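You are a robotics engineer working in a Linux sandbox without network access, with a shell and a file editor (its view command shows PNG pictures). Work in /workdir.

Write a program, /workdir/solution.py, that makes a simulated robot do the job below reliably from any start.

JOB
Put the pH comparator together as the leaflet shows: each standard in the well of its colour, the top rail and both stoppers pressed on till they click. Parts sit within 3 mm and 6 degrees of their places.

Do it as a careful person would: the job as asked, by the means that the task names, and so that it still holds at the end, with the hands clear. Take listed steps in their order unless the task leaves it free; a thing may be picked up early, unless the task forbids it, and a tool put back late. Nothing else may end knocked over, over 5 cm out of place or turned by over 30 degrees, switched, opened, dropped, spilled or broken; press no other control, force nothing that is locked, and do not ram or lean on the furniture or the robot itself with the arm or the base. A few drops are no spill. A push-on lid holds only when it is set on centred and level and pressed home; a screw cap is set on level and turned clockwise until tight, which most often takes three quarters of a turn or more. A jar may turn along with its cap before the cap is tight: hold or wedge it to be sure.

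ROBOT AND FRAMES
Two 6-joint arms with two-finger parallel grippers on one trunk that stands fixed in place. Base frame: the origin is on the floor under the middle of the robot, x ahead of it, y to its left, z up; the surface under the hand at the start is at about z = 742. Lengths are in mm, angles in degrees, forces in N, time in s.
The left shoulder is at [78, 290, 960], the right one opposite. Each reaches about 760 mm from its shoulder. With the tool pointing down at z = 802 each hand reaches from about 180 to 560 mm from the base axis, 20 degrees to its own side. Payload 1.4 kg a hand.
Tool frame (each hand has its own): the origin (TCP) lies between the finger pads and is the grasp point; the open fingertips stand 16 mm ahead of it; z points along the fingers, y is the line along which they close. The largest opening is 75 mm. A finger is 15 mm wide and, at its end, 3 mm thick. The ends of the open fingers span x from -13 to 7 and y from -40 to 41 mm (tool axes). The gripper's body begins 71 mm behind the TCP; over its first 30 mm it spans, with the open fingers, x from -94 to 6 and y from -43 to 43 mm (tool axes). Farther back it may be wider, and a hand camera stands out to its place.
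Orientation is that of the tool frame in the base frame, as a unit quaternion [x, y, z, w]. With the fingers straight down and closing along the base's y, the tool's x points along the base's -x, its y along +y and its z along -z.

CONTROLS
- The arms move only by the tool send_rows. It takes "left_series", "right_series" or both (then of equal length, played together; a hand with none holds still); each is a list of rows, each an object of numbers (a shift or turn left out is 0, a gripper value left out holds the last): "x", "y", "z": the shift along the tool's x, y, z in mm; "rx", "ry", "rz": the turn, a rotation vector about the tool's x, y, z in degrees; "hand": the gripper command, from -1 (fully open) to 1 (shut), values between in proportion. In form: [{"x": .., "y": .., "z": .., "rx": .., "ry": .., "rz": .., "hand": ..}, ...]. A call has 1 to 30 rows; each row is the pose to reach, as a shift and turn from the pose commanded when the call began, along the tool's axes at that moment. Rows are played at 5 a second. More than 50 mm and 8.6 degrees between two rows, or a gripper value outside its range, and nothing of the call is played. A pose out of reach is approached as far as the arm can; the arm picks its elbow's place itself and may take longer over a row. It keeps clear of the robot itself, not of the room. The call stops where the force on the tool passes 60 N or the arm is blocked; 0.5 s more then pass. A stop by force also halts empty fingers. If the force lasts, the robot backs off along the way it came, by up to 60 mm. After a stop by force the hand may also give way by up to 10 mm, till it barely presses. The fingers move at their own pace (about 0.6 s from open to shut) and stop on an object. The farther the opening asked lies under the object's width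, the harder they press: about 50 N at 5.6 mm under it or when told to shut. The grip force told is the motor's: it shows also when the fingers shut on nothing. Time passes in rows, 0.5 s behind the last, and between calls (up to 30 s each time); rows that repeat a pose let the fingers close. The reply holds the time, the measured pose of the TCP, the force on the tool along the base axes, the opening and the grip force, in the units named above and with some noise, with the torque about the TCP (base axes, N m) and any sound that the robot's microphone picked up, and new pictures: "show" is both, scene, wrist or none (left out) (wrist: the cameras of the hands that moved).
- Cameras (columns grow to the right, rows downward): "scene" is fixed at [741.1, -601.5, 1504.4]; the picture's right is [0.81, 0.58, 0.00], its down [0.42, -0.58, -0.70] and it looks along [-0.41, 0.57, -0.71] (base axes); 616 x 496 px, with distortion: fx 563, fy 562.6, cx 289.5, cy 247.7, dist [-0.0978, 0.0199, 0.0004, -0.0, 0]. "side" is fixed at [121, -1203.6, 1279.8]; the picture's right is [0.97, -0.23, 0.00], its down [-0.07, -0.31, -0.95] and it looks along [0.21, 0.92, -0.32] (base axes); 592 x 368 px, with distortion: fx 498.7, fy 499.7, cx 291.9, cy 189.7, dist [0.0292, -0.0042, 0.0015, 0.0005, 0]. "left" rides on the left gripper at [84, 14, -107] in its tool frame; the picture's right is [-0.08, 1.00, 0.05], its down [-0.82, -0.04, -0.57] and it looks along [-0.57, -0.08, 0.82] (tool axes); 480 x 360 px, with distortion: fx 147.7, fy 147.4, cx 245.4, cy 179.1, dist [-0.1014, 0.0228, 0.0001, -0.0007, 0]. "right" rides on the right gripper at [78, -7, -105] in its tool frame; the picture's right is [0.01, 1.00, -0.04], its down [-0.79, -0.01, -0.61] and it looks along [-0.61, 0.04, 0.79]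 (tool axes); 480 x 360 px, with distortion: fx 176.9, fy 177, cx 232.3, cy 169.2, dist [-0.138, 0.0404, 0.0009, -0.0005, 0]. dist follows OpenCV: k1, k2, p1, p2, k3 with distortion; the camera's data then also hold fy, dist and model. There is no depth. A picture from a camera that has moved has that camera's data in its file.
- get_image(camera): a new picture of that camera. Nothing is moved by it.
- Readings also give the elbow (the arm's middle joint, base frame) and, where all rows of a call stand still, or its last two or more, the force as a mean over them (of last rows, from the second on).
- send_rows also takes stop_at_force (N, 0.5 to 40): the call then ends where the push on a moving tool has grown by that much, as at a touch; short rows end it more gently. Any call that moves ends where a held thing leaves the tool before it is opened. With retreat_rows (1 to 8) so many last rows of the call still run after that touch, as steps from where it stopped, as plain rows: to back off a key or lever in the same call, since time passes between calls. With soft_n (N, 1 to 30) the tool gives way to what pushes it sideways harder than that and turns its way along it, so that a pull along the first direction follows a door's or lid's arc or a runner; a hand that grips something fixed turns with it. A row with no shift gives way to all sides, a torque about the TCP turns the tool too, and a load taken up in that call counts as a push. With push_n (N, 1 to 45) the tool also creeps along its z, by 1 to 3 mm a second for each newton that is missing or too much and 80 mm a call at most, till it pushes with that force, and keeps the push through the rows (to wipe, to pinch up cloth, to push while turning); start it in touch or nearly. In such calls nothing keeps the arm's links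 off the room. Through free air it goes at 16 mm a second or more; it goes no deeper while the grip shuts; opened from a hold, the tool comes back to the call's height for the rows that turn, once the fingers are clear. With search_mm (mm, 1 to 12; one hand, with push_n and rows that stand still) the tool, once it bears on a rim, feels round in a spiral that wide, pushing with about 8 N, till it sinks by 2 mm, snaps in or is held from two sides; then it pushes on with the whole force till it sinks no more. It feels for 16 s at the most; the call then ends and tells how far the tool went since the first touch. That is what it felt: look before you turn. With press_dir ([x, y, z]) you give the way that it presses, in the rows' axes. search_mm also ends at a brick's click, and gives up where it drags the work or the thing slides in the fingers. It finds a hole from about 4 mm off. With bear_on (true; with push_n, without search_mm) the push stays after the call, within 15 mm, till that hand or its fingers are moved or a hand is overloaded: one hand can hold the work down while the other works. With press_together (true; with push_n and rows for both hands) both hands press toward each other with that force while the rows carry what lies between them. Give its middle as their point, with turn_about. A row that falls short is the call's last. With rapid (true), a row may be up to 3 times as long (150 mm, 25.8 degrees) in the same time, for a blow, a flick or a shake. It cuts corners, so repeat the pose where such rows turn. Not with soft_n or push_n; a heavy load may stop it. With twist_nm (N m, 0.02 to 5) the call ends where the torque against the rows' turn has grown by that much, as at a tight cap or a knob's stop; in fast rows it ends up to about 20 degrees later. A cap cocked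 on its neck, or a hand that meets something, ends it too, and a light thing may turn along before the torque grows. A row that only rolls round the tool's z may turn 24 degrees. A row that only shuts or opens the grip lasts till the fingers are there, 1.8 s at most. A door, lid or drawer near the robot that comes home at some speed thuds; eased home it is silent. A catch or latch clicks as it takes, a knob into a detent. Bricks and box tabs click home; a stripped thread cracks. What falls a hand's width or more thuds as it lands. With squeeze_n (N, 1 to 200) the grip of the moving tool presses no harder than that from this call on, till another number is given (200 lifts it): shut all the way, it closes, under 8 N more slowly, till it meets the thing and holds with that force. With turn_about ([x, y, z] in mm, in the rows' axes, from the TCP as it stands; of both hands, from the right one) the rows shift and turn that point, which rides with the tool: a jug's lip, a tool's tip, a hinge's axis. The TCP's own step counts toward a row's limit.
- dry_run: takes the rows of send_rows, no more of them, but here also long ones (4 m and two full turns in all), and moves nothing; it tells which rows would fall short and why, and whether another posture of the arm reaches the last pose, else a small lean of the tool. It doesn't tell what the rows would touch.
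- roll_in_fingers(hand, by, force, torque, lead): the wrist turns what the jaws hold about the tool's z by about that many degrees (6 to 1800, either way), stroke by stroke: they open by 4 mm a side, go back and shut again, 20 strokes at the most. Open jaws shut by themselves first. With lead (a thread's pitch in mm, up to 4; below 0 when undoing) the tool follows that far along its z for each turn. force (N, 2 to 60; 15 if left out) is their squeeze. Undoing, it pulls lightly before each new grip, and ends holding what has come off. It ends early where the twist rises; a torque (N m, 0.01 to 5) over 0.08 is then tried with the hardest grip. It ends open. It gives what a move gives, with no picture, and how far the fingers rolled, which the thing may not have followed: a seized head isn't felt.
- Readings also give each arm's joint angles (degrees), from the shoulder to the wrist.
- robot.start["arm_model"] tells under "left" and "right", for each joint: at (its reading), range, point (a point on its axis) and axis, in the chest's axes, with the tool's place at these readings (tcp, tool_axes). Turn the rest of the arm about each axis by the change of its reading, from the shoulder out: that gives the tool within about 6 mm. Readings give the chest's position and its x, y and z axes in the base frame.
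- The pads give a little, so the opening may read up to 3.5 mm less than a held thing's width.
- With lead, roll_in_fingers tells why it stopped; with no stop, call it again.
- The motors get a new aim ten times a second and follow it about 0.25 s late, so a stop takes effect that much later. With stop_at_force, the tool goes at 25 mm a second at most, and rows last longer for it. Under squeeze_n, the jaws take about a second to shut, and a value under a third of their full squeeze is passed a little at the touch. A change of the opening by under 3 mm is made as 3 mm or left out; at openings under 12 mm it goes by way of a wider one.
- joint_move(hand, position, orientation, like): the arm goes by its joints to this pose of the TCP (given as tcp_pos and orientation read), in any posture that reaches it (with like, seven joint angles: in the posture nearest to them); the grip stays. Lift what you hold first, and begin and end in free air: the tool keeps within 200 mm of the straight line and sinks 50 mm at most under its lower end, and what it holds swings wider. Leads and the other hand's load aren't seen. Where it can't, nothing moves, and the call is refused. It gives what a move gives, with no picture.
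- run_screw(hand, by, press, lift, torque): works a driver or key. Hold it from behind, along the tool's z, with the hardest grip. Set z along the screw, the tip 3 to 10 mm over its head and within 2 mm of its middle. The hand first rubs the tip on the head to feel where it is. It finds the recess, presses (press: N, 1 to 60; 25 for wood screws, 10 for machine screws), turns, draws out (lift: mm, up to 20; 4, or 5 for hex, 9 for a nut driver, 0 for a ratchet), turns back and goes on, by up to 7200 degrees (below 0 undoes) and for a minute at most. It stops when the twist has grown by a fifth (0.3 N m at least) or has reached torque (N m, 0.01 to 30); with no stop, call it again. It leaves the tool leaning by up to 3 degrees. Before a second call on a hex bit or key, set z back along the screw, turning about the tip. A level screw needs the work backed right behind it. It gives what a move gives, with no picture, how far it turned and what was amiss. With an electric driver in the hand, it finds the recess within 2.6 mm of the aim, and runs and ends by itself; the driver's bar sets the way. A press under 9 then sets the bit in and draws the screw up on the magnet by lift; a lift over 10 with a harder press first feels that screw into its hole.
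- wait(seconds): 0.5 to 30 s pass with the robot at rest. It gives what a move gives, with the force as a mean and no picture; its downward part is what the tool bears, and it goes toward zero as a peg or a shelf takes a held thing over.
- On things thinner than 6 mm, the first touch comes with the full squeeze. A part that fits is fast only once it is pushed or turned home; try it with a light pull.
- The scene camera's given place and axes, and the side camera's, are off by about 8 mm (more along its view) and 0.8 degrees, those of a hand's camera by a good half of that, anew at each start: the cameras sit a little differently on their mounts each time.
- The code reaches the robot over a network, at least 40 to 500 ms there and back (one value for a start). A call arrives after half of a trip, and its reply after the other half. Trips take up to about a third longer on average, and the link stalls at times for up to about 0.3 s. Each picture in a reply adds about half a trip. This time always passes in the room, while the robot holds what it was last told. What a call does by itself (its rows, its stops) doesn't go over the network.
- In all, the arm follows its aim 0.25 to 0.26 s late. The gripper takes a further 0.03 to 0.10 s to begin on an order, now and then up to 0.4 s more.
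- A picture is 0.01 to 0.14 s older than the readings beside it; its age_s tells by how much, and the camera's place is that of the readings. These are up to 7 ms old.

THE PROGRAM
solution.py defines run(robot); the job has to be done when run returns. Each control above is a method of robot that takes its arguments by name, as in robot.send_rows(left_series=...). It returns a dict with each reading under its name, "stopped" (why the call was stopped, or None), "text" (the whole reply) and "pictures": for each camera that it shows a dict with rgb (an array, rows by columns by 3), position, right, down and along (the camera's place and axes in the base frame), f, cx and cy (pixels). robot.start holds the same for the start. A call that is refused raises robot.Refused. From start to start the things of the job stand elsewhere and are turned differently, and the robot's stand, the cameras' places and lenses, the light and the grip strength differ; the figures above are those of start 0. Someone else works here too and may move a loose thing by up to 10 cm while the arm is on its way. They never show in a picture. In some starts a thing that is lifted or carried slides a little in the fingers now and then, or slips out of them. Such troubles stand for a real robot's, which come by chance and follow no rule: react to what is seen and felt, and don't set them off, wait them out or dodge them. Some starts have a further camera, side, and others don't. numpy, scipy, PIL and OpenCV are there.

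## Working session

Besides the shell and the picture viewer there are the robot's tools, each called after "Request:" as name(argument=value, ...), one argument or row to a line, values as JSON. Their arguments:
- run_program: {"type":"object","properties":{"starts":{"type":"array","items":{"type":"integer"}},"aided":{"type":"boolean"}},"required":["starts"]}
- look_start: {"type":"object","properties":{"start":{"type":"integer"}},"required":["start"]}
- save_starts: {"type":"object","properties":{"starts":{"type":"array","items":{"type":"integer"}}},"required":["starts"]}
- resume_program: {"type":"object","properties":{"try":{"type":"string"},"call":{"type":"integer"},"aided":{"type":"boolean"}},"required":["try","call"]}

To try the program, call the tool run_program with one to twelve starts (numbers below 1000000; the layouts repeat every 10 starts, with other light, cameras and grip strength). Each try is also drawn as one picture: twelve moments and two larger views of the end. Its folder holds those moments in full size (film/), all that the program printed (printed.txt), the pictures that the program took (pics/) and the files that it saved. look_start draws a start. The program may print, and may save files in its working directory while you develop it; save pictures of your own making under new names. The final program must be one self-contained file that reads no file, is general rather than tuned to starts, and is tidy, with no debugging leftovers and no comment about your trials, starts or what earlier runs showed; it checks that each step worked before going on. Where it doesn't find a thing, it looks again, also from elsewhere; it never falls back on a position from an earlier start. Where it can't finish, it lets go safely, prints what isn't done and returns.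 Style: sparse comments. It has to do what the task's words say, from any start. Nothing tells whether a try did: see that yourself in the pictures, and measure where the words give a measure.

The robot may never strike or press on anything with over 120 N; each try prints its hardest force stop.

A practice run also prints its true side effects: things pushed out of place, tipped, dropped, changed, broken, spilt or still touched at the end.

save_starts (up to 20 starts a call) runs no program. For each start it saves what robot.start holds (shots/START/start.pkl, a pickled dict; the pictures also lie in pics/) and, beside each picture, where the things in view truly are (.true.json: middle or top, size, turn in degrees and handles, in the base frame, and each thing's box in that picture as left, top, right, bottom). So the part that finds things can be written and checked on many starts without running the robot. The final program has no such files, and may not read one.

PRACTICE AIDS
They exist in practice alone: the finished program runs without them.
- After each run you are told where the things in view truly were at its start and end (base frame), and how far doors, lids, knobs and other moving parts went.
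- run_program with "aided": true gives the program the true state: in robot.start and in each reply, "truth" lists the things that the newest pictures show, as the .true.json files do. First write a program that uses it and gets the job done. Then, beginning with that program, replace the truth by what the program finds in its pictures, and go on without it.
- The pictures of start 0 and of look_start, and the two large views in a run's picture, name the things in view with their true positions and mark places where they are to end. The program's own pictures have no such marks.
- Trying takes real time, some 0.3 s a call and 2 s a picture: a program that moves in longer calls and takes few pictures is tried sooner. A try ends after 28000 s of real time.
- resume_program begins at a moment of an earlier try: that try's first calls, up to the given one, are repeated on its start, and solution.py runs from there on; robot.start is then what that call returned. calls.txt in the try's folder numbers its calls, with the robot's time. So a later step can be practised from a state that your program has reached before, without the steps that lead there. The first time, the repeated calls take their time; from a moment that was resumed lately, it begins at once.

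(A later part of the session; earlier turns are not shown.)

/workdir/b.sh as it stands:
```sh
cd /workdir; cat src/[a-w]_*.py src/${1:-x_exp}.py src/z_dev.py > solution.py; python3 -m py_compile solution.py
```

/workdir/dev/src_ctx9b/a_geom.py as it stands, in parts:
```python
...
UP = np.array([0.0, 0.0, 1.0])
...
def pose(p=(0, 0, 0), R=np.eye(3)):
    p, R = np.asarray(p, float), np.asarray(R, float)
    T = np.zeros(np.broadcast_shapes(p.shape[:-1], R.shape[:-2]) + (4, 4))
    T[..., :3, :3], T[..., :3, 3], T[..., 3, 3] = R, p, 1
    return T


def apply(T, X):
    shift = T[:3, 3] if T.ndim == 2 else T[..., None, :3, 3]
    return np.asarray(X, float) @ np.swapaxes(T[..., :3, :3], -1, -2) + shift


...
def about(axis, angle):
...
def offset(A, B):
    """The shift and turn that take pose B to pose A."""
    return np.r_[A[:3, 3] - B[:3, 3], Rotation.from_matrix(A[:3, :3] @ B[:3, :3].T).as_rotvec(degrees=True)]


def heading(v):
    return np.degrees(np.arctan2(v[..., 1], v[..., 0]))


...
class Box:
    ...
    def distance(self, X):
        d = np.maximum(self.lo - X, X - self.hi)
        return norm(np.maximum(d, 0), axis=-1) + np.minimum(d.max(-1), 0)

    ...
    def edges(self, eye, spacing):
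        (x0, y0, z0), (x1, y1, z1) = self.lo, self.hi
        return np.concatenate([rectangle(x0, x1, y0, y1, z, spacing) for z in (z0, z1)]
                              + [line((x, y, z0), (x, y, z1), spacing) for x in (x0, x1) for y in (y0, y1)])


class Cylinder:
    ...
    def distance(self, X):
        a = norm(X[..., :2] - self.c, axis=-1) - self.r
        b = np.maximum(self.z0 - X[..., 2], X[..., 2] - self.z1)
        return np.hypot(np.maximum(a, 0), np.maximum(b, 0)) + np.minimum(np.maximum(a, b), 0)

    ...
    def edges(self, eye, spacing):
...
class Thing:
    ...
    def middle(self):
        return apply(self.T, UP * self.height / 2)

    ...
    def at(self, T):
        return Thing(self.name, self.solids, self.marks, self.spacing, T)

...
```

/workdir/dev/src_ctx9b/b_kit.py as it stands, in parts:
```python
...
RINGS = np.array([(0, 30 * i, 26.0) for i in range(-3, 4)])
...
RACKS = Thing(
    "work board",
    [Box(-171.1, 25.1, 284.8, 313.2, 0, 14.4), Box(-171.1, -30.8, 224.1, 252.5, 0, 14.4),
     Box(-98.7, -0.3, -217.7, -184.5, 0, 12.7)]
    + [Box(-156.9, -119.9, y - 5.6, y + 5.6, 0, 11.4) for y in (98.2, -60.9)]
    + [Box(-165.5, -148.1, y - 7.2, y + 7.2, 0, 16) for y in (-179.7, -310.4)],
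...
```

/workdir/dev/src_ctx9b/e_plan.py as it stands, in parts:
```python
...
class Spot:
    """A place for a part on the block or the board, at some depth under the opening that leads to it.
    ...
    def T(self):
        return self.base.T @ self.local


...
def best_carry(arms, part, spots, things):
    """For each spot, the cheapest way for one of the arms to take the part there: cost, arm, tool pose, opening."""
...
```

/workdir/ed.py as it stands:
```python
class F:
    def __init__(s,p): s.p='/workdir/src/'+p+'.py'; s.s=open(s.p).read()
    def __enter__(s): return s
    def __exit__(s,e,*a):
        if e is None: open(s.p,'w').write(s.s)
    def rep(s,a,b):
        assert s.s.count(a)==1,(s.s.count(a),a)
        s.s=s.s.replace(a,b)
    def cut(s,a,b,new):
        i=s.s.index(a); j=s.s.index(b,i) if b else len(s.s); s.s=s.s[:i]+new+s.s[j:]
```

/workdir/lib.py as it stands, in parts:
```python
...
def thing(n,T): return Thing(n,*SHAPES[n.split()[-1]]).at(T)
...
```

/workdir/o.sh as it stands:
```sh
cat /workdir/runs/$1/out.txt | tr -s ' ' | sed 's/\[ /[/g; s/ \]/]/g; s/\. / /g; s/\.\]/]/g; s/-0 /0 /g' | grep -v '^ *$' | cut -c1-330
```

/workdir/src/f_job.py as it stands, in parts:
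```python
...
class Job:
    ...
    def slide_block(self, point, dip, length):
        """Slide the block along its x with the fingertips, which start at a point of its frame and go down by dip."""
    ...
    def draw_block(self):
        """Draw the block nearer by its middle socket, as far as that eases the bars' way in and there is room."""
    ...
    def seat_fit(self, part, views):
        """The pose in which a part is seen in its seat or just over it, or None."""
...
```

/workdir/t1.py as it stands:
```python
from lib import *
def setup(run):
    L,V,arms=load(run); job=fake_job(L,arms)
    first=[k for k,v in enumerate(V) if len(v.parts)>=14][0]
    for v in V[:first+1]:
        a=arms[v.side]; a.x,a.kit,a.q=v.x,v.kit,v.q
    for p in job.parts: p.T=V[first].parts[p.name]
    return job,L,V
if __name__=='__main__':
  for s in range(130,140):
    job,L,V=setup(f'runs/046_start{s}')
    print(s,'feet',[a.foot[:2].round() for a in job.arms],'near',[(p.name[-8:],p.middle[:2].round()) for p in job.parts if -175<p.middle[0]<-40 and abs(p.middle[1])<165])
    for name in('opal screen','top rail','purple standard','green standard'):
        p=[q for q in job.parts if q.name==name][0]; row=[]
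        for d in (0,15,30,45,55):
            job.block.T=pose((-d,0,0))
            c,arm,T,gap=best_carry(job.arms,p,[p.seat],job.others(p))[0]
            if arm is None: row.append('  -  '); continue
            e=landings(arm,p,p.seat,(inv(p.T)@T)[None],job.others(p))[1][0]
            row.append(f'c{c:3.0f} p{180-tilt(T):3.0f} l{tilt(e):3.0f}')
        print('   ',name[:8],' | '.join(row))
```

Request:
run_program(
  starts=[133,153,131,132,139],
)

```text
start 133: the program ran to its end; ended at 472 s after 153 calls; force stops 0; side effects: none; picture: runs/048_start133/film.png
truly, at the start (base frame, mm): green standard middle [438.0, 276.0, 782.0], turned 120.0 degrees; purple standard middle [562.0, 246.0, 782.0], turned -86.0 degrees; orange standard middle [558.0, 306.0, 782.0], turned -140.0 degrees; blue standard middle [604.0, 336.0, 782.0], turned 45.0 degrees; red standard middle [486.0, 323.0, 782.0], turned -20.0 degrees; teal standard middle [496.0, 266.0, 782.0], turned -31.0 degrees; yellow standard middle [451.0, 239.0, 782.0], turned 77.0 degrees; opal screen middle [490.0, -255.0, 781.0], turned 107.0 degrees; comparator cell middle [543.0, -324.0, 777.0], turned 74.0 degrees; comparator cell middle [440.0, -342.0, 770.0], turned 47.0 degrees; indicator bottle middle [630.0, -398.0, 773.0], turned 150.0 degrees; top rail middle [502.0, 215.0, 760.0], turned 6.0 degrees; cell stopper middle [526.0, -164.0, 762.0], turned 165.0 degrees; cell stopper middle [425.0, -122.0, 755.0], turned -49.0 degrees
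truly, at the end (base frame, mm): green standard middle [438.0, 276.0, 782.0], turned 120.0 degrees; purple standard middle [562.0, 246.0, 782.0], turned -86.0 degrees; orange standard middle [558.0, 306.0, 782.0], turned -140.0 degrees; blue standard middle [604.0, 336.0, 782.0], turned 45.0 degrees; red standard middle [486.0, 323.0, 782.0], turned -20.0 degrees; teal standard middle [496.0, 266.0, 782.0], turned -31.0 degrees; yellow standard middle [451.0, 239.0, 782.0], turned 77.0 degrees; opal screen middle [638.0, 24.0, 788.0], turned 101.0 degrees; comparator cell middle [543.0, -324.0, 777.0], turned 74.0 degrees; comparator cell middle [440.0, -342.0, 770.0], turned 47.0 degrees; indicator bottle middle [630.0, -398.0, 773.0], turned 150.0 degrees; top rail middle [502.0, 215.0, 760.0], turned 6.0 degrees; cell stopper middle [526.0, -164.0, 762.0], turned 165.0 degrees; cell stopper middle [425.0, -122.0, 755.0], turned -49.0 degrees
END 1 cpu 94 pics 46

start 153: the program ran to its end; ended at 458 s after 136 calls; force stops 0; side effects: none; picture: runs/048_start153/film.png
truly, at the start (base frame, mm): green standard middle [438.0, 276.0, 782.0], turned 120.0 degrees; purple standard middle [562.0, 246.0, 782.0], turned -86.0 degrees; orange standard middle [558.0, 306.0, 782.0], turned -140.0 degrees; blue standard middle [604.0, 336.0, 782.0], turned 45.0 degrees; red standard middle [486.0, 323.0, 782.0], turned -20.0 degrees; teal standard middle [496.0, 266.0, 782.0], turned -31.0 degrees; yellow standard middle [451.0, 239.0, 782.0], turned 77.0 degrees; opal screen middle [490.0, -255.0, 781.0], turned 107.0 degrees; comparator cell middle [543.0, -324.0, 777.0], turned 74.0 degrees; comparator cell middle [440.0, -342.0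, 770.0], turned 47.0 degrees; indicator bottle middle [630.0, -398.0, 773.0], turned 150.0 degrees; top rail middle [502.0, 215.0, 760.0], turned 6.0 degrees; cell stopper middle [526.0, -164.0, 762.0], turned 165.0 degrees; cell stopper middle [425.0, -122.0, 755.0], turned -49.0 degrees; brown work board middle [583.0, 11.0, 758.0], turned -86.0 degrees; comparator block middle [607.0, 12.0, 786.0], turned -86.0 degrees
truly, at the end (base frame, mm): green standard middle [438.0, 276.0, 782.0], turned 120.0 degrees; purple standard middle [562.0, 246.0, 782.0], turned -86.0 degrees; orange standard middle [558.0, 306.0, 782.0], turned -140.0 degrees; blue standard middle [604.0, 336.0, 782.0], turned 45.0 degrees; red standard middle [486.0, 323.0, 782.0], turned -20.0 degrees; teal standard middle [496.0, 266.0, 782.0], turned -31.0 degrees; yellow standard middle [451.0, 238.0, 782.0], turned 77.0 degrees; opal screen middle [603.0, 17.0, 788.0], turned 102.0 degrees; comparator cell middle [543.0, -324.0, 777.0], turned 74.0 degrees; comparator cell middle [440.0, -342.0, 770.0], turned 47.0 degrees; indicator bottle middle [630.0, -398.0, 773.0], turned 150.0 degrees; top rail middle [501.0, 215.0, 760.0], turned 6.0 degrees; cell stopper middle [526.0, -164.0, 762.0], turned 165.0 degrees; cell stopper middle [425.0, -122.0, 755.0], turned -49.0 degrees
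END 1 cpu 90 pics 44

start 131: the program ran to its end; ended at 396 s after 131 calls; force stops 0; side effects: none; picture: runs/048_start131/film.png
truly, at the start (base frame, mm): green standard middle [488.0, 237.0, 773.0], turned -56.0 degrees; purple standard middle [528.0, 285.0, 773.0], turned 59.0 degrees; orange standard middle [420.0, 294.0, 773.0], turned 34.0 degrees; blue standard middle [480.0, 302.0, 773.0], turned -36.0 degrees; red standard middle [370.0, 221.0, 773.0], turned -153.0 degrees; teal standard middle [336.0, 280.0, 773.0], turned 88.0 degrees; yellow standard middle [429.0, 229.0, 773.0], turned -47.0 degrees; opal screen middle [439.0, -291.0, 772.0], turned 98.0 degrees; comparator cell middle [409.0, -249.0, 768.0], turned 84.0 degrees; comparator cell middle [510.0, -300.0, 768.0], turned 168.0 degrees; indicator bottle middle [642.0, -380.0, 771.0], turned 119.0 degrees; top rail middle [406.0, 62.0, 755.0], turned -57.0 degrees; cell stopper middle [638.0, -264.0, 752.0], turned -10.0 degrees; cell stopper middle [412.0, -372.0, 752.0], turned 104.0 degrees; brown work board middle [528.0, -15.0, 747.0], turned -82.0 degrees; comparator block middle [554.0, -11.0, 778.0], turned -82.0 degrees
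truly, at the end (base frame, mm): green standard middle [488.0, 237.0, 773.0], turned -56.0 degrees; purple standard middle [528.0, 285.0, 773.0], turned 59.0 degrees; orange standard middle [420.0, 294.0, 773.0], turned 34.0 degrees; blue standard middle [480.0, 302.0, 773.0], turned -36.0 degrees; red standard middle [370.0, 221.0, 773.0], turned -153.0 degrees; teal standard middle [336.0, 280.0, 773.0], turned 88.0 degrees; yellow standard middle [429.0, 229.0, 773.0], turned -47.0 degrees; opal screen middle [587.0, -7.0, 780.0], turned 98.0 degrees; comparator cell middle [408.0, -249.0, 768.0], turned 84.0 degrees; comparator cell middle [510.0, -300.0, 768.0], turned 168.0 degrees; indicator bottle middle [642.0, -380.0, 771.0], turned 119.0 degrees; top rail middle [406.0, 62.0, 755.0], turned -57.0 degrees; cell stopper middle [638.0, -264.0, 752.0], turned -10.0 degrees; cell stopper middle [412.0, -372.0, 752.0], turned 104.0 degrees
END 1 cpu 87 pics 42

start 132: the program ran to its end; ended at 540 s after 158 calls; force stops 0; side effects: none; picture: runs/048_start132/film.png
truly, at the start (base frame, mm): green standard middle [553.0, 108.0, 766.0], turned 160.0 degrees; purple standard middle [452.0, 87.0, 766.0], turned 24.0 degrees; orange standard middle [503.0, 59.0, 766.0], turned -43.0 degrees; blue standard middle [510.0, 146.0, 766.0], turned -131.0 degrees; red standard middle [566.0, 144.0, 766.0], turned 142.0 degrees; teal standard middle [464.0, 126.0, 766.0], turned 79.0 degrees; yellow standard middle [608.0, 164.0, 766.0], turned -37.0 degrees; opal screen middle [436.0, -396.0, 766.0], turned 88.0 degrees; comparator cell middle [465.0, -494.0, 762.0], turned 161.0 degrees; comparator cell middle [416.0, -218.0,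 762.0], turned -73.0 degrees; indicator bottle middle [550.0, -542.0, 757.0], turned 23.0 degrees; top rail middle [453.0, -158.0, 751.0], turned 88.0 degrees; cell stopper middle [537.0, -327.0, 747.0], turned -16.0 degrees; cell stopper middle [486.0, -244.0, 747.0], turned 77.0 degrees; brown work board middle [561.0, -155.0, 742.0], turned -92.0 degrees
truly, at the end (base frame, mm): green standard middle [553.0, 108.0, 766.0], turned 160.0 degrees; purple standard middle [452.0, 87.0, 766.0], turned 24.0 degrees; orange standard middle [503.0, 59.0, 766.0], turned -43.0 degrees; blue standard middle [510.0, 146.0, 766.0], turned -131.0 degrees; red standard middle [566.0, 144.0, 766.0], turned 142.0 degrees; teal standard middle [464.0, 126.0, 766.0], turned 79.0 degrees; yellow standard middle [608.0, 164.0, 766.0], turned -37.0 degrees; opal screen middle [600.0, -153.0, 773.0], turned -88.0 degrees; comparator cell middle [465.0, -494.0, 762.0], turned 161.0 degrees; comparator cell middle [416.0, -218.0, 762.0], turned -73.0 degrees; indicator bottle middle [550.0, -542.0, 757.0], turned 23.0 degrees; top rail middle [453.0, -158.0, 751.0], turned 88.0 degrees; cell stopper middle [537.0, -327.0, 747.0], turned -16.0 degrees; cell stopper middle [486.0, -244.0, 747.0], turned 77.0 degrees
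END 1 cpu 101 pics 48

start 139: the program ran to its end; ended at 512 s after 166 calls; force stops 0; side effects: none; picture: runs/048_start139/film.png
truly, at the start (base frame, mm): green standard middle [478.0, 34.0, 772.0], turned -117.0 degrees; purple standard middle [596.0, 16.0, 772.0], turned -5.0 degrees; orange standard middle [537.0, 25.0, 772.0], turned -94.0 degrees; blue standard middle [463.0, 88.0, 772.0], turned 154.0 degrees; red standard middle [603.0, 107.0, 772.0], turned 154.0 degrees; teal standard middle [665.0, 70.0, 772.0], turned -161.0 degrees; yellow standard middle [547.0, 89.0, 772.0], turned 173.0 degrees; opal screen middle [397.0, -474.0, 771.0], turned 81.0 degrees; comparator cell middle [465.0, -402.0, 767.0], turned -130.0 degrees; comparator cell middle [384.0, -369.0, 767.0], turned -36.0 degrees; indicator bottle middle [458.0, -519.0, 770.0], turned -126.0 degrees; top rail middle [447.0, -191.0, 755.0], turned 76.0 degrees; cell stopper middle [392.0, -250.0, 751.0], turned -67.0 degrees; cell stopper middle [438.0, -483.0, 751.0], turned -135.0 degrees; brown work board middle [561.0, -236.0, 746.0], turned -99.0 degrees; comparator block middle [586.0, -240.0, 777.0], turned -99.0 degrees
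truly, at the end (base frame, mm): green standard middle [478.0, 34.0, 772.0], turned -117.0 degrees; purple standard middle [596.0, 16.0, 772.0], turned -5.0 degrees; orange standard middle [537.0, 25.0, 772.0], turned -94.0 degrees; blue standard middle [463.0, 88.0, 772.0], turned 154.0 degrees; red standard middle [603.0, 107.0, 772.0], turned 154.0 degrees; teal standard middle [665.0, 70.0, 772.0], turned -161.0 degrees; yellow standard middle [547.0, 89.0, 772.0], turned 173.0 degrees; opal screen middle [595.0, -234.0, 779.0], turned -93.0 degrees; comparator cell middle [465.0, -402.0, 767.0], turned -130.0 degrees; comparator cell middle [384.0, -369.0, 767.0], turned -36.0 degrees; indicator bottle middle [458.0, -519.0, 770.0], turned -126.0 degrees; top rail middle [447.0, -191.0, 755.0], turned 76.0 degrees; cell stopper middle [392.0, -250.0, 751.0], turned -67.0 degrees; cell stopper middle [438.0, -483.0, 751.0], turned -135.0 degrees; comparator block middle [562.0, -233.0, 777.0], turned -93.0 degrees
END 1 cpu 105 pics 48
```

```bash
cd /workdir && for s in 133 153 131 132 139; do echo == $s; sh o.sh 048_start$s | cut -c1-230; done
```

```text
== 133
costs [48 50 50 50 49 49 47 45 40]
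1.6 3.2 2.0 0.5 SLID left 29 -56 [-45.1 -4.8 3.5] [6 -2.1 -0.2] guess [-41 -5 -0] seen [-41.1 4.4 8.3]
costs [28 2028 3028 4028 5027 6027 7026 8026 9026]
opal screen left 50 13 1.5 check [-0.7 -0.1 -0.3] 0.68 0.71 1.4 0.5 gap 2.9 off [-0.2 0.4 -0.2]
 lean 0 5.3 1.9 
 in hand [0.1 -0.2 0.1 0 0.1 -0.1] 0.61 0.55 2.4 1.3 1.0 at [0.8 -2.8 28.8 1.4 -2.9 21.7] way -7 [-0.2 -3.5 20.8 -0.6 -3.7 13] pull [-0.4 0.5 11.3 -1 0.5 12.2] then [-0.8 -0.8 0.4 -0.7 -0.8 0.3] 18 [1.7 1.2 1.6] 
 released, block [-41.3 4.1 8.1]
 lifts [0.1 -0.1] 0.47 0.72
1.8 1.1 SLID right 26 47.454488071670156 [43.8 7 -1.6] [-6.6 -4.6 0.6] guess [-2.1 9.6 8.3] seen [-0.6 9.2 7.9]
== 153
costs [48 50 50 49 49 46 46 43 40]
2.2 1.5 0.6 SLID left 29 -56 [-40.5 -3.8 5] [6.1 -2.7 -0.7] guess [-36.5 -3.7 -0.1] seen [-34 4.1 8.7]
costs [28 2029 3028 4028 5027 6027 7026 8026 9026]
opal screen left 50 12 1.5 check [-0.5 -0.1 -0.3] 0.54 0.73 1.1 gap 3.0 off [1.5 -0.3 0.2]
 lean 0 6.3 5.4 3.6 1.2 
 in hand [0.3 0.3 0 0.1 -0.1 0.3] 0.63 0.62 1.0 at [0.3 -2.9 29.5 1.6 -3 22.3] way -7 [1.1 -3 22.1 0.5 -3.2 14] pull [0.4 -0.8 12.5 0.3 -0.8 12.5] then [-0.5 -1.5 0 -0.2 -1.5 -0.6] 18 [-4.2 2.7 0.3] 
 released, block [-34.3 4 8.5]
 lifts [0.2 -0.8] 0.49 0.75
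== 131
costs [23 25 25 1024 2024 3021 4019 5017 6015]
opal screen left 50 14 0.5 check [-0.4 0 -0.3] 0.69 0.71 0.9 gap 2.9 off [1.3 0.4 0.3]
 lean 0 2.7 2.7 0.8 
 in hand [0.2 0.4 0.1 -0.2 -0.1 0.5] 0.6 0.65 0.4 at [-0.2 -3.4 28.7 0.5 -3.6 21.3] way -7 [1.2 -3.6 21.7 0.7 -3.8 13.8] pull [1.4 0.5 12.9 1.2 0.5 12.4] then [1.4 0.3 0.1 1 0.3 -0.4] 18 [0.7 1.1 1.4] 
 released, block [0.3 0.2 -0.1]
 lifts [-0.5 -0.4] 0.82 0.74
== 132
costs [29 30 29 26 23 20 1018 2017 3016]
1.6 1.0 SLID right 11 -38 [-18.6 -1.8 1.4] [7.9 1.9 -0.9] guess [-14.4 -1.8 -0] seen [-13.8 1.5 3.8]
costs [28 28 25 24 1019 2016 3015 4013 5013]
1.3 1.0 SLID right 8 -26 [-6.4 -1.6 0] [8.4 1.7 -0.3] guess [-16.2 0.3 3.8] seen [-15.9 1.6 4.2]
costs [27 27 24 22 1018 2016 3014 4013 5013]
2.9 1.4 2.6 1.8 1.6 SLID right 8 -26 [-6.7 -1.6 0.6] [7.9 2.3 -0.6] guess [-18.7 0.4 4.3] seen [-16.3 1.6 4.2]
opal screen right 21 14 1.3 check [0 0 -0.1] 0.61 0.67 1.2 gap 2.8 off [-0.6 -0.8 0.2]
 lean 9 1.3 
 in hand [0.3 0 0.1 0.2 -0.4 0.3] 0.75 0.72 1.4 0.8 at [0.5 2.7 27.9 0.6 2.8 21] way 0 [-0.8 3.1 21.2 -0.2 3.3 13.6] pull [0.8 -0.9 14.3 0.1 -0.9 13.4] 
 released, block [-16.3 1.7 4.3]
 lifts [-0.7 -0.7] 0.7 0.66
== 139
costs [25 25 24 21 19 18 17 17 17]
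5.9 3.6 3.1 3.3 3.2 3.0 1.5 SLID right 8 -50 [-30.5 -0.1 3] [7 0 -0.3] guess [-26.3 -0.2 0.1] seen [-23.5 4.4 6.5]
costs [20 21 18 1015 2013 3012 4012 5011 6011]
1.3 1.5 0.9 SLID right 5 -20 [-5.4 -0.2 -0.9] [8.2 0.6 -0.1] guess [-25.1 4.6 6.6] seen [-23.8 4.5 6.5]
costs [20 21 18 1015 2013 3012 4012 5011 6011]
1.8 0.9 SLID right 5 -20 [-5 0 -1.1] [6.4 -1.1 0.5] guess [-24.8 4.8 6.6] seen [-23.7 4.6 6.5]
opal screen right 15 13 1.5 check [-0.2 -0.1 0] 0.47 0.71 3.2 0.4 gap 3.1 off [-0.3 -0.5 -0.4]
 lean 6 4.6 4.2 2.1 
 in hand [0.6 -1.4 -0.2 -0.8 -0.2 0.2] 0.66 0.72 1.7 1.6 3.8 3.4 1.3 at [1.3 3.4 31 0.7 3.6 22.7] way -1 [-1.3 4 23.8 -0.4 4.2 15.6] pull [0.6 0.2 11.8 0.3 0.2 11.8] 
 released, block [-23.7 4.6 6.6]
 lifts [-0.6 -0.5] 0.78 0.77
```

```bash
cd /workdir && cat > e2.py <<'E'
from ed import F
with F('f_job') as f:
    f.cut('''    def draw_block(self):''','''    def seat_fit(''','''    def draw_block(self):
        for _ in range(3):
            well, length = best_draw(self.arms, self.block, self.parts)
            if not length:
                break
            self.slide_block(well + 5 * UP, 14, -20 - length)

    def return_block(self):
        for _ in range(2):
            x, y, _ = self.block.T[:3, 3]
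            if x < -15 and np.hypot(x, y) > 33:
                self.slide_block((-67, np.clip(heading(self.block.T[:3, 0]) / SWERVE / -x, -30, 30), 11), 0, 5 - x)

''')
with F('e_plan') as f:
    f.rep('''def open_places(''','''def best_draw(arms, block, parts):
    """By which well and how far to draw the block toward the robot, so that the long parts go in more easily."""
    draws = list(itertools.product(RINGS[[3, 2, 4]], range(0, 49, 6)))
    moved = [block.at(block.T @ pose(well - (length, 0, 0), about(2, SWERVE * well[1] * length)) @ pose(-well))
             for well, length in draws]
    X = np.concatenate([apply(thing.T, thing.edges(1000 * UP)[:, :3]) for thing in [RACKS, *parts]])
    strays = np.array([offset(there.T, pose()) for there in moved])
    shift, turn = norm(strays[:, :3], axis=1), abs(strays[:, 5])
    barred = np.array([there.distance(X).min() < 12 for there in moved]) | (shift > 49) | (turn > 12)
    costs = 0.12 * shift + 0.2 * turn + [(2 + 999 * bar) * bool(length) for bar, (_, length) in zip(barred, draws)]
    for part in [part for part in parts if not part.round]:
        seats = [Spot(there, part.seat.local, part.seat.depth, part.seat.entries) for there in moved]
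        costs += [min(way[0], 40) for way in best_carry(arms, part, seats, [RACKS, *(set(parts) - {part})])]
    print('costs', np.minimum(costs, 99).round())  # DBG
    return draws[costs.argmin()]


def open_places(''')
    f.rep('''14.4), 90)]
''','''14.4), 90)]
# Degrees that the block turns for each unit that it is slid and each unit that the fingers are off its middle.
SWERVE = 0.014
''')
E
python3 e2.py && export OMP_NUM_THREADS=1 OPENBLAS_NUM_THREADS=1; cat > t2.py <<'E'
from t1 import *
import time
for s in list(range(130,140))+[121]:
    job,L,V=setup(f'runs/046_start{s}'); t=time.time()
    print(s,best_draw(job.arms,job.block,job.parts),round(time.time()-t,1))
E
python3 t2.py
```

```text
costs [ 9. 12. 12. 13. 13. 99. 99. 99. 99.  9. 12. 13. 14. 99. 99. 99. 99. 99.  9. 12. 13. 14. 15. 99. 99. 99. 99.]
130 (array([ 0.,  0., 26.]), 0) 15.9
costs [29. 28. 26. 24. 23. 23. 23. 23. 23. 29. 33. 36. 40. 41. 99. 99. 99. 99. 29. 25. 23. 22. 22. 99. 99. 99. 99.]
131 (array([ 0., 30., 26.]), 18) 6.7
costs [29. 30. 29. 26. 23. 20. 99. 99. 99. 29. 29. 24. 20. 99. 99. 99. 99. 99. 29. 32. 32. 33. 34. 99. 99. 99. 99.]
132 (array([  0., -30.,  26.]), 18) 12.2
costs [48. 50. 50. 50. 49. 49. 47. 45. 40. 48. 51. 51. 52. 53. 99. 99. 99. 99. 48. 50. 50. 40. 36. 99. 99. 99. 99.]
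133 (array([ 0., 30., 26.]), 24) 2.7
costs [12. 14. 14. 14. 15. 15. 15. 16. 17. 12. 14. 15. 15. 16. 99. 99. 99. 99. 12. 15. 16. 17. 17. 99. 99. 99. 99.]
134 (array([ 0.,  0., 26.]), 0) 15.4
costs [21. 21. 19. 17. 17. 16. 17. 17. 17. 21. 19. 17. 16. 17. 99. 99. 99. 99. 21. 24. 24. 24. 25. 99. 99. 99. 99.]
135 (array([ 0.,  0., 26.]), 30) 16.7
costs [12. 14. 14. 14. 15. 15. 15. 16. 16. 12. 14. 15. 15. 16. 99. 99. 99. 99. 12. 15. 16. 16. 17. 99. 99. 99. 99.]
136 (array([ 0.,  0., 26.]), 0) 15.9
costs [11. 13. 13. 14. 15. 99. 99. 99. 99. 11. 13. 14. 15. 16. 99. 99. 99. 99. 11. 14. 15. 16. 17. 99. 99. 99. 99.]
137 (array([ 0.,  0., 26.]), 0) 18.3
costs [ 9. 12. 12. 13. 14. 14. 15. 16. 16.  9. 12. 13. 14. 15. 99. 99. 99. 99.  9. 12. 13. 14. 15. 99. 99. 99. 99.]
138 (array([ 0.,  0., 26.]), 0) 13.9
costs [25. 25. 24. 22. 19. 18. 17. 17. 17. 25. 24. 20. 18. 17. 99. 99. 99. 99. 25. 29. 30. 32. 32. 99. 99. 99. 99.]
139 (array([ 0.,  0., 26.]), 42) 14.2
costs [34. 34. 29. 27. 24. 23. 23. 23. 23. 34. 37. 38. 40. 41. 99. 99. 99. 99. 34. 28. 25. 22. 22. 99. 99. 99. 99.]
121 (array([ 0., 30., 26.]), 18) 6.4
```

```bash
cd /workdir && sh b.sh x_exp
```

```text
(no output)
```

Request:
run_program(
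  starts=[133,113,131,132,139,135],
)

```text
start 133: the program ran to its end; ended at 449 s after 144 calls; force stops 0; side effects: none; picture: runs/049_start133/film.png
truly, at the start (base frame, mm): green standard middle [438.0, 276.0, 782.0], turned 120.0 degrees; purple standard middle [562.0, 246.0, 782.0], turned -86.0 degrees; orange standard middle [558.0, 306.0, 782.0], turned -140.0 degrees; blue standard middle [604.0, 336.0, 782.0], turned 45.0 degrees; red standard middle [486.0, 323.0, 782.0], turned -20.0 degrees; teal standard middle [496.0, 266.0, 782.0], turned -31.0 degrees; yellow standard middle [451.0, 239.0, 782.0], turned 77.0 degrees; opal screen middle [490.0, -255.0, 781.0], turned 107.0 degrees; comparator cell middle [543.0, -324.0, 777.0], turned 74.0 degrees; comparator cell middle [440.0, -342.0, 770.0], turned 47.0 degrees; indicator bottle middle [630.0, -398.0, 773.0], turned 150.0 degrees; top rail middle [502.0, 215.0, 760.0], turned 6.0 degrees; cell stopper middle [526.0, -164.0, 762.0], turned 165.0 degrees; cell stopper middle [425.0, -122.0, 755.0], turned -49.0 degrees
truly, at the end (base frame, mm): green standard middle [438.0, 276.0, 782.0], turned 120.0 degrees; purple standard middle [562.0, 246.0, 782.0], turned -86.0 degrees; orange standard middle [558.0, 306.0, 782.0], turned -140.0 degrees; blue standard middle [604.0, 336.0, 782.0], turned 45.0 degrees; red standard middle [486.0, 323.0, 782.0], turned -20.0 degrees; teal standard middle [496.0, 266.0, 782.0], turned -31.0 degrees; yellow standard middle [451.0, 239.0, 782.0], turned 77.0 degrees; opal screen middle [609.0, 14.0, 788.0], turned 103.0 degrees; comparator cell middle [543.0, -324.0, 777.0], turned 74.0 degrees; comparator cell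 middle [440.0, -342.0, 770.0], turned 47.0 degrees; indicator bottle middle [630.0, -398.0, 773.0], turned 150.0 degrees; top rail middle [502.0, 215.0, 760.0], turned 6.0 degrees; cell stopper middle [526.0, -164.0, 762.0], turned 165.0 degrees; cell stopper middle [425.0, -122.0, 755.0], turned -49.0 degrees
END 1 cpu 116 pics 44

start 113: the program ran to its end; ended at 404 s after 140 calls; force stops 0; side effects: none; picture: runs/049_start113/film.png
truly, at the start (base frame, mm): green standard middle [438.0, 276.0, 782.0], turned 120.0 degrees; purple standard middle [562.0, 246.0, 782.0], turned -86.0 degrees; orange standard middle [558.0, 306.0, 782.0], turned -140.0 degrees; blue standard middle [604.0, 336.0, 782.0], turned 45.0 degrees; red standard middle [486.0, 323.0, 782.0], turned -20.0 degrees; teal standard middle [496.0, 266.0, 782.0], turned -31.0 degrees; yellow standard middle [451.0, 239.0, 782.0], turned 77.0 degrees; opal screen middle [490.0, -255.0, 781.0], turned 107.0 degrees; comparator cell middle [543.0, -324.0, 777.0], turned 74.0 degrees; comparator cell middle [440.0, -342.0, 770.0], turned 47.0 degrees; indicator bottle middle [630.0, -398.0, 773.0], turned 150.0 degrees; top rail middle [501.0, 215.0, 760.0], turned 6.0 degrees; cell stopper middle [526.0, -164.0, 762.0], turned 165.0 degrees; cell stopper middle [425.0, -122.0, 755.0], turned -49.0 degrees
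truly, at the end (base frame, mm): green standard middle [438.0, 276.0, 782.0], turned 120.0 degrees; purple standard middle [562.0, 246.0, 782.0], turned -86.0 degrees; orange standard middle [558.0, 306.0, 782.0], turned -140.0 degrees; blue standard middle [604.0, 336.0, 782.0], turned 45.0 degrees; red standard middle [486.0, 323.0, 782.0], turned -20.0 degrees; teal standard middle [496.0, 266.0, 782.0], turned -31.0 degrees; yellow standard middle [451.0, 239.0, 782.0], turned 77.0 degrees; opal screen middle [611.0, 13.0, 788.0], turned 103.0 degrees; comparator cell middle [543.0, -324.0, 777.0], turned 74.0 degrees; comparator cell middle [440.0, -342.0, 770.0], turned 47.0 degrees; indicator bottle middle [630.0, -398.0, 773.0], turned 150.0 degrees; top rail middle [501.0, 215.0, 760.0], turned 6.0 degrees; cell stopper middle [526.0, -164.0, 762.0], turned 165.0 degrees; cell stopper middle [425.0, -122.0, 755.0], turned -49.0 degrees
END 1 cpu 124 pics 44

start 131: the program ran to its end; ended at 422 s after 140 calls; force stops 0; side effects: none; picture: runs/049_start131/film.png
truly, at the start (base frame, mm): green standard middle [527.0, 326.0, 770.0], turned -56.0 degrees; purple standard middle [563.0, 368.0, 770.0], turned 59.0 degrees; orange standard middle [464.0, 378.0, 770.0], turned 34.0 degrees; blue standard middle [519.0, 386.0, 770.0], turned -36.0 degrees; red standard middle [416.0, 311.0, 770.0], turned -153.0 degrees; teal standard middle [383.0, 365.0, 770.0], turned 88.0 degrees; yellow standard middle [472.0, 318.0, 770.0], turned -47.0 degrees; opal screen middle [482.0, -166.0, 769.0], turned 98.0 degrees; comparator cell middle [452.0, -141.0, 765.0], turned 152.0 degrees; comparator cell middle [546.0, -194.0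, 765.0], turned 168.0 degrees; indicator bottle middle [604.0, -293.0, 761.0], turned 162.0 degrees; top rail middle [419.0, 170.0, 751.0], turned 108.0 degrees; cell stopper middle [674.0, -158.0, 750.0], turned -10.0 degrees; cell stopper middle [544.0, -299.0, 743.0], turned -167.0 degrees
truly, at the end (base frame, mm): green standard middle [527.0, 326.0, 770.0], turned -56.0 degrees; purple standard middle [563.0, 368.0, 770.0], turned 59.0 degrees; orange standard middle [464.0, 378.0, 770.0], turned 34.0 degrees; blue standard middle [519.0, 386.0, 770.0], turned -36.0 degrees; red standard middle [416.0, 311.0, 770.0], turned -153.0 degrees; teal standard middle [383.0, 365.0, 770.0], turned 88.0 degrees; yellow standard middle [472.0, 318.0, 770.0], turned -47.0 degrees; opal screen middle [599.0, 98.0, 776.0], turned 105.0 degrees; comparator cell middle [452.0, -141.0, 765.0], turned 152.0 degrees; comparator cell middle [546.0, -194.0, 765.0], turned 168.0 degrees; indicator bottle middle [604.0, -293.0, 761.0], turned 162.0 degrees; top rail middle [419.0, 170.0, 751.0], turned 108.0 degrees; cell stopper middle [674.0, -158.0, 750.0], turned -10.0 degrees; cell stopper middle [544.0, -299.0, 743.0], turned -167.0 degrees
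END 1 cpu 113 pics 44

start 132: the program ran to its end; ended at 633 s after 182 calls; force stops 0; side effects: none; picture: runs/049_start132/film.png
truly, at the start (base frame, mm): green standard middle [553.0, 108.0, 766.0], turned 160.0 degrees; purple standard middle [452.0, 87.0, 766.0], turned 24.0 degrees; orange standard middle [503.0, 59.0, 766.0], turned -43.0 degrees; blue standard middle [510.0, 146.0, 766.0], turned -131.0 degrees; red standard middle [566.0, 144.0, 766.0], turned 142.0 degrees; teal standard middle [464.0, 126.0, 766.0], turned 79.0 degrees; yellow standard middle [608.0, 164.0, 766.0], turned -37.0 degrees; opal screen middle [436.0, -396.0, 766.0], turned 88.0 degrees; comparator cell middle [465.0, -494.0, 762.0], turned 161.0 degrees; comparator cell middle [416.0, -218.0, 762.0], turned -73.0 degrees; indicator bottle middle [550.0, -542.0, 757.0], turned 23.0 degrees; top rail middle [453.0, -158.0, 751.0], turned 88.0 degrees; cell stopper middle [537.0, -327.0, 747.0], turned -16.0 degrees; cell stopper middle [486.0, -244.0, 747.0], turned 77.0 degrees; brown work board middle [561.0, -155.0, 742.0], turned -92.0 degrees
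truly, at the end (base frame, mm): green standard middle [553.0, 108.0, 766.0], turned 160.0 degrees; purple standard middle [452.0, 87.0, 766.0], turned 24.0 degrees; orange standard middle [503.0, 59.0, 766.0], turned -43.0 degrees; blue standard middle [510.0, 146.0, 766.0], turned -131.0 degrees; red standard middle [566.0, 144.0, 766.0], turned 142.0 degrees; teal standard middle [464.0, 126.0, 766.0], turned 79.0 degrees; yellow standard middle [608.0, 164.0, 766.0], turned -37.0 degrees; opal screen middle [604.0, -112.0, 773.0], turned -97.0 degrees; comparator cell middle [464.0, -494.0, 762.0], turned 161.0 degrees; comparator cell middle [416.0, -218.0, 762.0], turned -73.0 degrees; indicator bottle middle [550.0, -542.0, 757.0], turned 23.0 degrees; top rail middle [453.0, -158.0, 751.0], turned 88.0 degrees; cell stopper middle [537.0, -327.0, 747.0], turned -16.0 degrees; cell stopper middle [486.0, -244.0, 747.0], turned 77.0 degrees
END 1 cpu 148 pics 52

start 139: the program ran to its end; ended at 674 s after 208 calls; force stops 1, the hardest at 60 N; side effects: none; picture: runs/049_start139/film.png
truly, at the start (base frame, mm): green standard middle [478.0, 34.0, 772.0], turned -117.0 degrees; purple standard middle [596.0, 16.0, 772.0], turned -5.0 degrees; orange standard middle [537.0, 25.0, 772.0], turned -94.0 degrees; blue standard middle [463.0, 88.0, 772.0], turned 154.0 degrees; red standard middle [603.0, 107.0, 772.0], turned 154.0 degrees; teal standard middle [665.0, 70.0, 772.0], turned -161.0 degrees; yellow standard middle [547.0, 89.0, 772.0], turned 173.0 degrees; opal screen middle [397.0, -474.0, 771.0], turned 81.0 degrees; comparator cell middle [465.0, -402.0, 767.0], turned -130.0 degrees; comparator cell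 middle [384.0, -369.0, 767.0], turned -36.0 degrees; indicator bottle middle [458.0, -519.0, 770.0], turned -126.0 degrees; top rail middle [447.0, -191.0, 755.0], turned 76.0 degrees; cell stopper middle [392.0, -250.0, 751.0], turned -67.0 degrees; cell stopper middle [438.0, -483.0, 751.0], turned -135.0 degrees; brown work board middle [561.0, -236.0, 746.0], turned -99.0 degrees; comparator block middle [586.0, -240.0, 777.0], turned -99.0 degrees
truly, at the end (base frame, mm): green standard middle [478.0, 34.0, 772.0], turned -117.0 degrees; purple standard middle [596.0, 16.0, 772.0], turned -5.0 degrees; orange standard middle [537.0, 25.0, 772.0], turned -94.0 degrees; blue standard middle [463.0, 88.0, 772.0], turned 154.0 degrees; red standard middle [603.0, 107.0, 772.0], turned 154.0 degrees; teal standard middle [665.0, 70.0, 772.0], turned -161.0 degrees; yellow standard middle [547.0, 89.0, 772.0], turned 173.0 degrees; opal screen middle [605.0, -244.0, 779.0], turned -99.0 degrees; comparator cell middle [465.0, -402.0, 767.0], turned -130.0 degrees; comparator cell middle [384.0, -369.0, 767.0], turned -36.0 degrees; indicator bottle middle [458.0, -519.0, 770.0], turned -126.0 degrees; top rail middle [447.0, -191.0, 755.0], turned 76.0 degrees; cell stopper middle [392.0, -250.0, 751.0], turned -67.0 degrees; cell stopper middle [438.0, -483.0, 751.0], turned -135.0 degrees; comparator block middle [572.0, -240.0, 777.0], turned -99.0 degrees
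END 1 cpu 180 pics 58

start 135: the program ran to its end; ended at 461 s after 145 calls; force stops 0; side effects: none; picture: runs/049_start135/film.png
truly, at the start (base frame, mm): green standard middle [335.0, 217.0, 783.0], turned 12.0 degrees; purple standard middle [400.0, 162.0, 783.0], turned -66.0 degrees; orange standard middle [457.0, 169.0, 783.0], turned -68.0 degrees; blue standard middle [463.0, 211.0, 783.0], turned -41.0 degrees; red standard middle [401.0, 203.0, 783.0], turned -50.0 degrees; teal standard middle [342.0, 155.0, 783.0], turned -113.0 degrees; yellow standard middle [507.0, 238.0, 783.0], turned 179.0 degrees; opal screen middle [404.0, -339.0, 782.0], turned 97.0 degrees; comparator cell middle [352.0, -188.0, 778.0], turned -4.0 degrees; comparator cell middle [509.0, -337.0, 778.0], turned 38.0 degrees; indicator bottle middle [513.0, -471.0, 773.0], turned -177.0 degrees; top rail middle [398.0, -69.0, 766.0], turned 97.0 degrees; cell stopper middle [430.0, -306.0, 762.0], turned -54.0 degrees; cell stopper middle [536.0, -245.0, 762.0], turned 114.0 degrees; brown work board middle [492.0, -74.0, 758.0], turned -83.0 degrees; comparator block middle [517.0, -71.0, 787.0], turned -83.0 degrees
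truly, at the end (base frame, mm): green standard middle [335.0, 217.0, 783.0], turned 12.0 degrees; purple standard middle [400.0, 162.0, 783.0], turned -66.0 degrees; orange standard middle [457.0, 169.0, 783.0], turned -68.0 degrees; blue standard middle [463.0, 211.0, 783.0], turned -41.0 degrees; red standard middle [401.0, 203.0, 783.0], turned -50.0 degrees; teal standard middle [342.0, 155.0, 783.0], turned -113.0 degrees; yellow standard middle [507.0, 238.0, 783.0], turned 179.0 degrees; opal screen middle [518.0, -72.0, 789.0], turned -90.0 degrees; comparator cell middle [352.0, -188.0, 778.0], turned -4.0 degrees; comparator cell middle [509.0, -337.0, 778.0], turned 38.0 degrees; indicator bottle middle [513.0, -471.0, 773.0], turned -177.0 degrees; top rail middle [398.0, -69.0, 766.0], turned 97.0 degrees; cell stopper middle [430.0, -306.0, 762.0], turned -54.0 degrees; cell stopper middle [536.0, -245.0, 762.0], turned 114.0 degrees
END 1 cpu 139 pics 44
```

```bash
cd /workdir; for s in 133 113 131 132 139 135; do echo == $s; sh o.sh 049_start$s | cut -c1-250; done
```

```text
== 133
costs [48 50 50 50 49 49 47 45 40 48 51 51 52 53 99 99 99 99 48 50 50 40 36 99 99 99 99]
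2.2 0.9 SLID left 35 -44 [-34.4 -2.7 4.4] [5.5 -2.1 0.5] guess [-30.2 -3 -0.1] seen [-28.1 0.5 8.9]
costs [34 99 99 99 99 99 99 99 99 34 37 38 41 45 99 99 99 99 34 99 99 99 99 99 99 99 99]
opal screen left 50 13 1.6 check [-0.3 0 -0.2] 0.69 0.71 1.7 0.8 gap 2.7 off [-0.6 0.2 0.1]
 lean 0 3.3 2.8 1.9 
 in hand [-0.3 -0.2 0 0.2 0 -0.2] 0.54 0.56 1.6 2.3 1.2 at [0.6 -2.7 30 1.4 -2.8 22.1] way -7 [0.3 -3.9 22.2 -0.3 -4.1 14.7] pull [0 -0.3 12.8 0.6 -0.3 12.3] then [-0.5 -1.4 1 0.3 -1.4 -0.4] 18 [0.1 0.6 1.3] 
 released, block [-28.3 0.4 8.7]
 lifts [0.2 1.1] 0.42 0.73
== 113
costs [48 50 50 49 49 46 45 43 39 48 51 52 52 49 99 99 99 99 48 50 46 43 35 99 99 99 99]
0.3 SLID left 35 -44 [-33.1 -2 4.6] [5.2 -2.1 0.4] guess [-28.8 -2.6 -0] seen [-27.4 0.3 9.5]
costs [34 99 99 99 99 99 99 99 99 34 36 37 39 43 99 99 99 99 34 99 99 99 99 99 99 99 99]
opal screen left 50 12 2.0 1.2 check [0 0 0] 0.49 0.65 0.9 gap 2.6 off [-1.1 1.3 -0.5]
 lean 0 3.0 3.0 3.1 0.6 
 in hand [0.2 0.4 0 -0.5 0 0.5] 0.43 0.54 1.0 at [-0.5 -3.6 30.2 0.5 -3.7 22.1] way -7 [0.8 -4.9 23.8 1 -5.1 15.2] pull [0.4 -4.1 19.4 1.3 -4.1 16.4] pull [1.9 -0.8 12.6 2.1 -0.8 12.9] then [1.7 -1.6 1.5 2.1 -1.6 1.3] 18 [-0.2 0.9 4.4] 
 released, block [-27.7 0.5 9.4]
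 lifts [-0.4 -0.1] 0.65 0.67
== 131
costs [29 28 25 24 23 23 23 23 23 29 33 36 40 41 99 99 99 99 29 25 23 22 22 99 99 99 99]
1.2 1.5 2.4 0.4 SLID left 23 -38 [-24.2 0.8 2.2] [6.7 -1.9 0.1] guess [-19.9 0.5 -0.1] seen [-19.2 1.4 6.8]
costs [20 22 23 99 99 99 99 99 99 20 22 23 23 25 99 99 99 99 20 23 99 99 99 99 99 99 99]
opal screen left 39 10 0.7 check [-0.5 0.1 -0.4] 0.61 0.69 0.6 gap 2.9 off [-0.7 0.3 -0.5]
 lean 0 1.4 
 in hand [0.3 0.3 0 -0.1 0 0.4] 0.6 0.67 1.3 1.1 at [-0.5 -3.3 26.5 0 -3.4 20] way -7 [-0.4 -4.4 21.3 0.4 -4.6 13.1] pull [1 0.5 8.3 0.5 0.5 8.5] then [0.8 0 0.3 -0.5 0 0.4] 18 [0.6 0.3 3.3] 
 released, block [-19.4 1.3 6.6]
 lifts [-0.2 -0.4] 0.73 0.65
== 132
costs [29 30 29 26 23 20 99 99 99 29 29 24 20 99 99 99 99 99 29 32 32 33 34 99 99 99 99]
1.6 1.0 SLID right 17 -38 [-19.4 -0.9 2.8] [8.6 1 -0.7] guess [-15.2 -1.1 -0] seen [-12.7 -0.3 -4.5]
costs [21 21 99 99 99 99 99 99 99 21 20 99 99 99 99 99 99 99 21 24 26 26 27 99 99 99 99]
1.1 SLID right 14 -26 [-4 -0.6 6.2] [8 0.1 0.2] guess [-12.7 -1.4 -4.4] seen [-12.8 -0.4 -4.5]
costs [21 21 99 99 99 99 99 99 99 21 20 99 99 99 99 99 99 99 21 24 26 26 27 99 99 99 99]
2.2 1.4 3.3 2.7 2.0 0.6 SLID right 14 -26 [-4 0.1 5.8] [8.6 0 1.4] guess [-12.9 -0.6 -4.4] seen [-12.7 -0.4 -4.5]
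opal screen right 45 11 1.1 check [-0.3 0 -0.1] 0.5 0.63 0.6 gap 2.8 off [0.1 0.5 -0.1]
 lean 0 5.4 3.4 2.9 2.3 lean 0 1.3 
 in hand [0.3 0.1 -0.2 0.3 0.4 0.1] 0.68 0.6 1.5 2.5 1.6 0.8 at [0.5 3.2 27.5 1.3 3.3 20.1] way -7 [-0.4 4.2 21.7 0.7 4.3 13.3] pull [0.8 0.1 10.4 0.3 0.1 9.7] then [0.9 0.1 1 -0.7 0.1 0] 18 [0.4 -0.4 2.9] 
 released, block [-21.8 45.5 -7.7]
 lifts [-0.7 -0.2] 0.78 0.69
1.7 1.7 2.6 1.1 SLID right 5 27.11808525518134 [14.2 -2.8 1] [-6 -0.7 1.9] guess [-12.3 43.4 -7.7] seen [-13.6 46.1 -5.3]
== 139
costs [25 25 24 22 19 18 17 17 17 25 24 20 18 17 99 99 99 99 25 29 31 32 33 99 99 99 99]
5.0 2.3 4.6 1.9 1.3 SLID right 17 -62 [-40.7 1.1 5.3] [5.6 0.6 0.2] guess [-36.6 1.7 0.1] seen [-36.9 1.8 5.1]
costs [18 99 99 99 99 99 99 99 99 18 18 17 99 99 99 99 99 99 18 99 99 99 99 99 99 99 99]
1.7 0.4 SLID right 8 -32 [-14.3 -1.9 2] [6.7 0 1] guess [-47.2 -0.4 5.2] seen [-46.2 -0.4 1.9]
costs [16 99 99 99 99 99 99 99 99 16 99 99 99 99 99 99 99 99 16 99 99 99 99 99 99 99 99]
opal screen right 21 5 1.2 check [0 -0.1 -0.1] 0.48 0.69 1.8 0.1 gap 3.1 off [0 0 -0.2]
 lean 0 1.0 
 in hand [0.2 -0.4 0 0.4 -0.2 -0.2] 0.76 0.69 << 138 send_rows stopped in row 2 (right hand): the force on the tool passed its limit at 60 >>
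!! right hand: stopped in row 2 (right hand): the force on the tool passed its limit at 60 N (the readings are from after the stop); the commanded pose is now the measured one
 lean 0 0.7 
 in hand [0.2 -0.2 0.2 0.3 -0.5 -0.2] 0.67 0.61 0.9 0.6 at [0.2 0.1 18.1 0 0.1 18.1] then [0.7 0.1 10.8 0.6 0.1 10.8] 16 [-0.5 -0.3 1] then [1.3 -0.1 0.2 0.9 -0.1 0.1] 16 [0.5 1.1 3.7] 
 released, block [-46.2 -0.2 1.9]
found [-157 -245 28] 0 0
opal screen right 0 7 1.6 check [-0.3 0 -0.1] 0.56 0.7 1.1 gap 3.1 off [-0.7 -0.7 0.9]
 lean 0 3.9 1.4 
 in hand [-0.2 -0.3 0 0.3 0 -0.2] 0.61 0.67 2.8 1.9 1.6 1.1 at [1.1 3.1 23 0 2.9 30] way -7 [-0.5 1.9 13.5 -1.6 1.7 21.1] pull [-1.1 1.8 10.6 -0.9 1.8 12.4] then [-0.8 1.9 -0.1 0.1 1.9 1.8] 18 [0.6 -0.2 2.3] 
 released, block [-46.5 -0.1 1.9]
 lifts [-0.3 -0.2] 0.76 0.72
1.9 1.8 2.1 1.8 2.4 1.6 SLID right 5 51.52916797810439 [37.5 0.7 1.3] [-8.7 -0.4 1.9] guess [-13 0.7 1.8] seen [-13.4 -1.5 -0.3]
== 135
costs [21 21 19 17 17 16 17 17 17 21 19 17 16 17 99 99 99 99 21 24 24 24 25 99 99 99 99]
1.2 2.8 2.2 1.9 0.6 SLID right 17 -50 [-32.6 -0.5 2.7] [6.4 1.7 0] guess [-28.2 -0.2 0] seen [-30 0.3 -6.9]
costs [15 99 99 99 99 99 99 99 99 15 99 99 99 99 99 99 99 99 15 17 17 17 99 99 99 99 99]
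opal screen right 21 5 1.5 check [-0.3 0.1 -0.4] 0.5 0.63 1.6 0.8 gap 3.0 off [-0.3 0.4 -0.1]
 lean 0 3.9 1.8 
 in hand [0.7 0.1 0.1 0.4 -0.1 0.7] 0.73 0.66 1.8 1.0 at [0.9 3.7 28.6 1.2 3.8 21] way -7 [0.3 3.4 21.8 1 3.6 13.5] pull [0.5 0 12.8 0.1 0.1 11.1] then [0.3 0.2 1.5 -0.9 0.2 -0.4] 18 [1.4 -0.5 2.8] 
 released, block [-30.1 0 -6.9]
 lifts [-0.7 -0.1] 0.78 0.74
```

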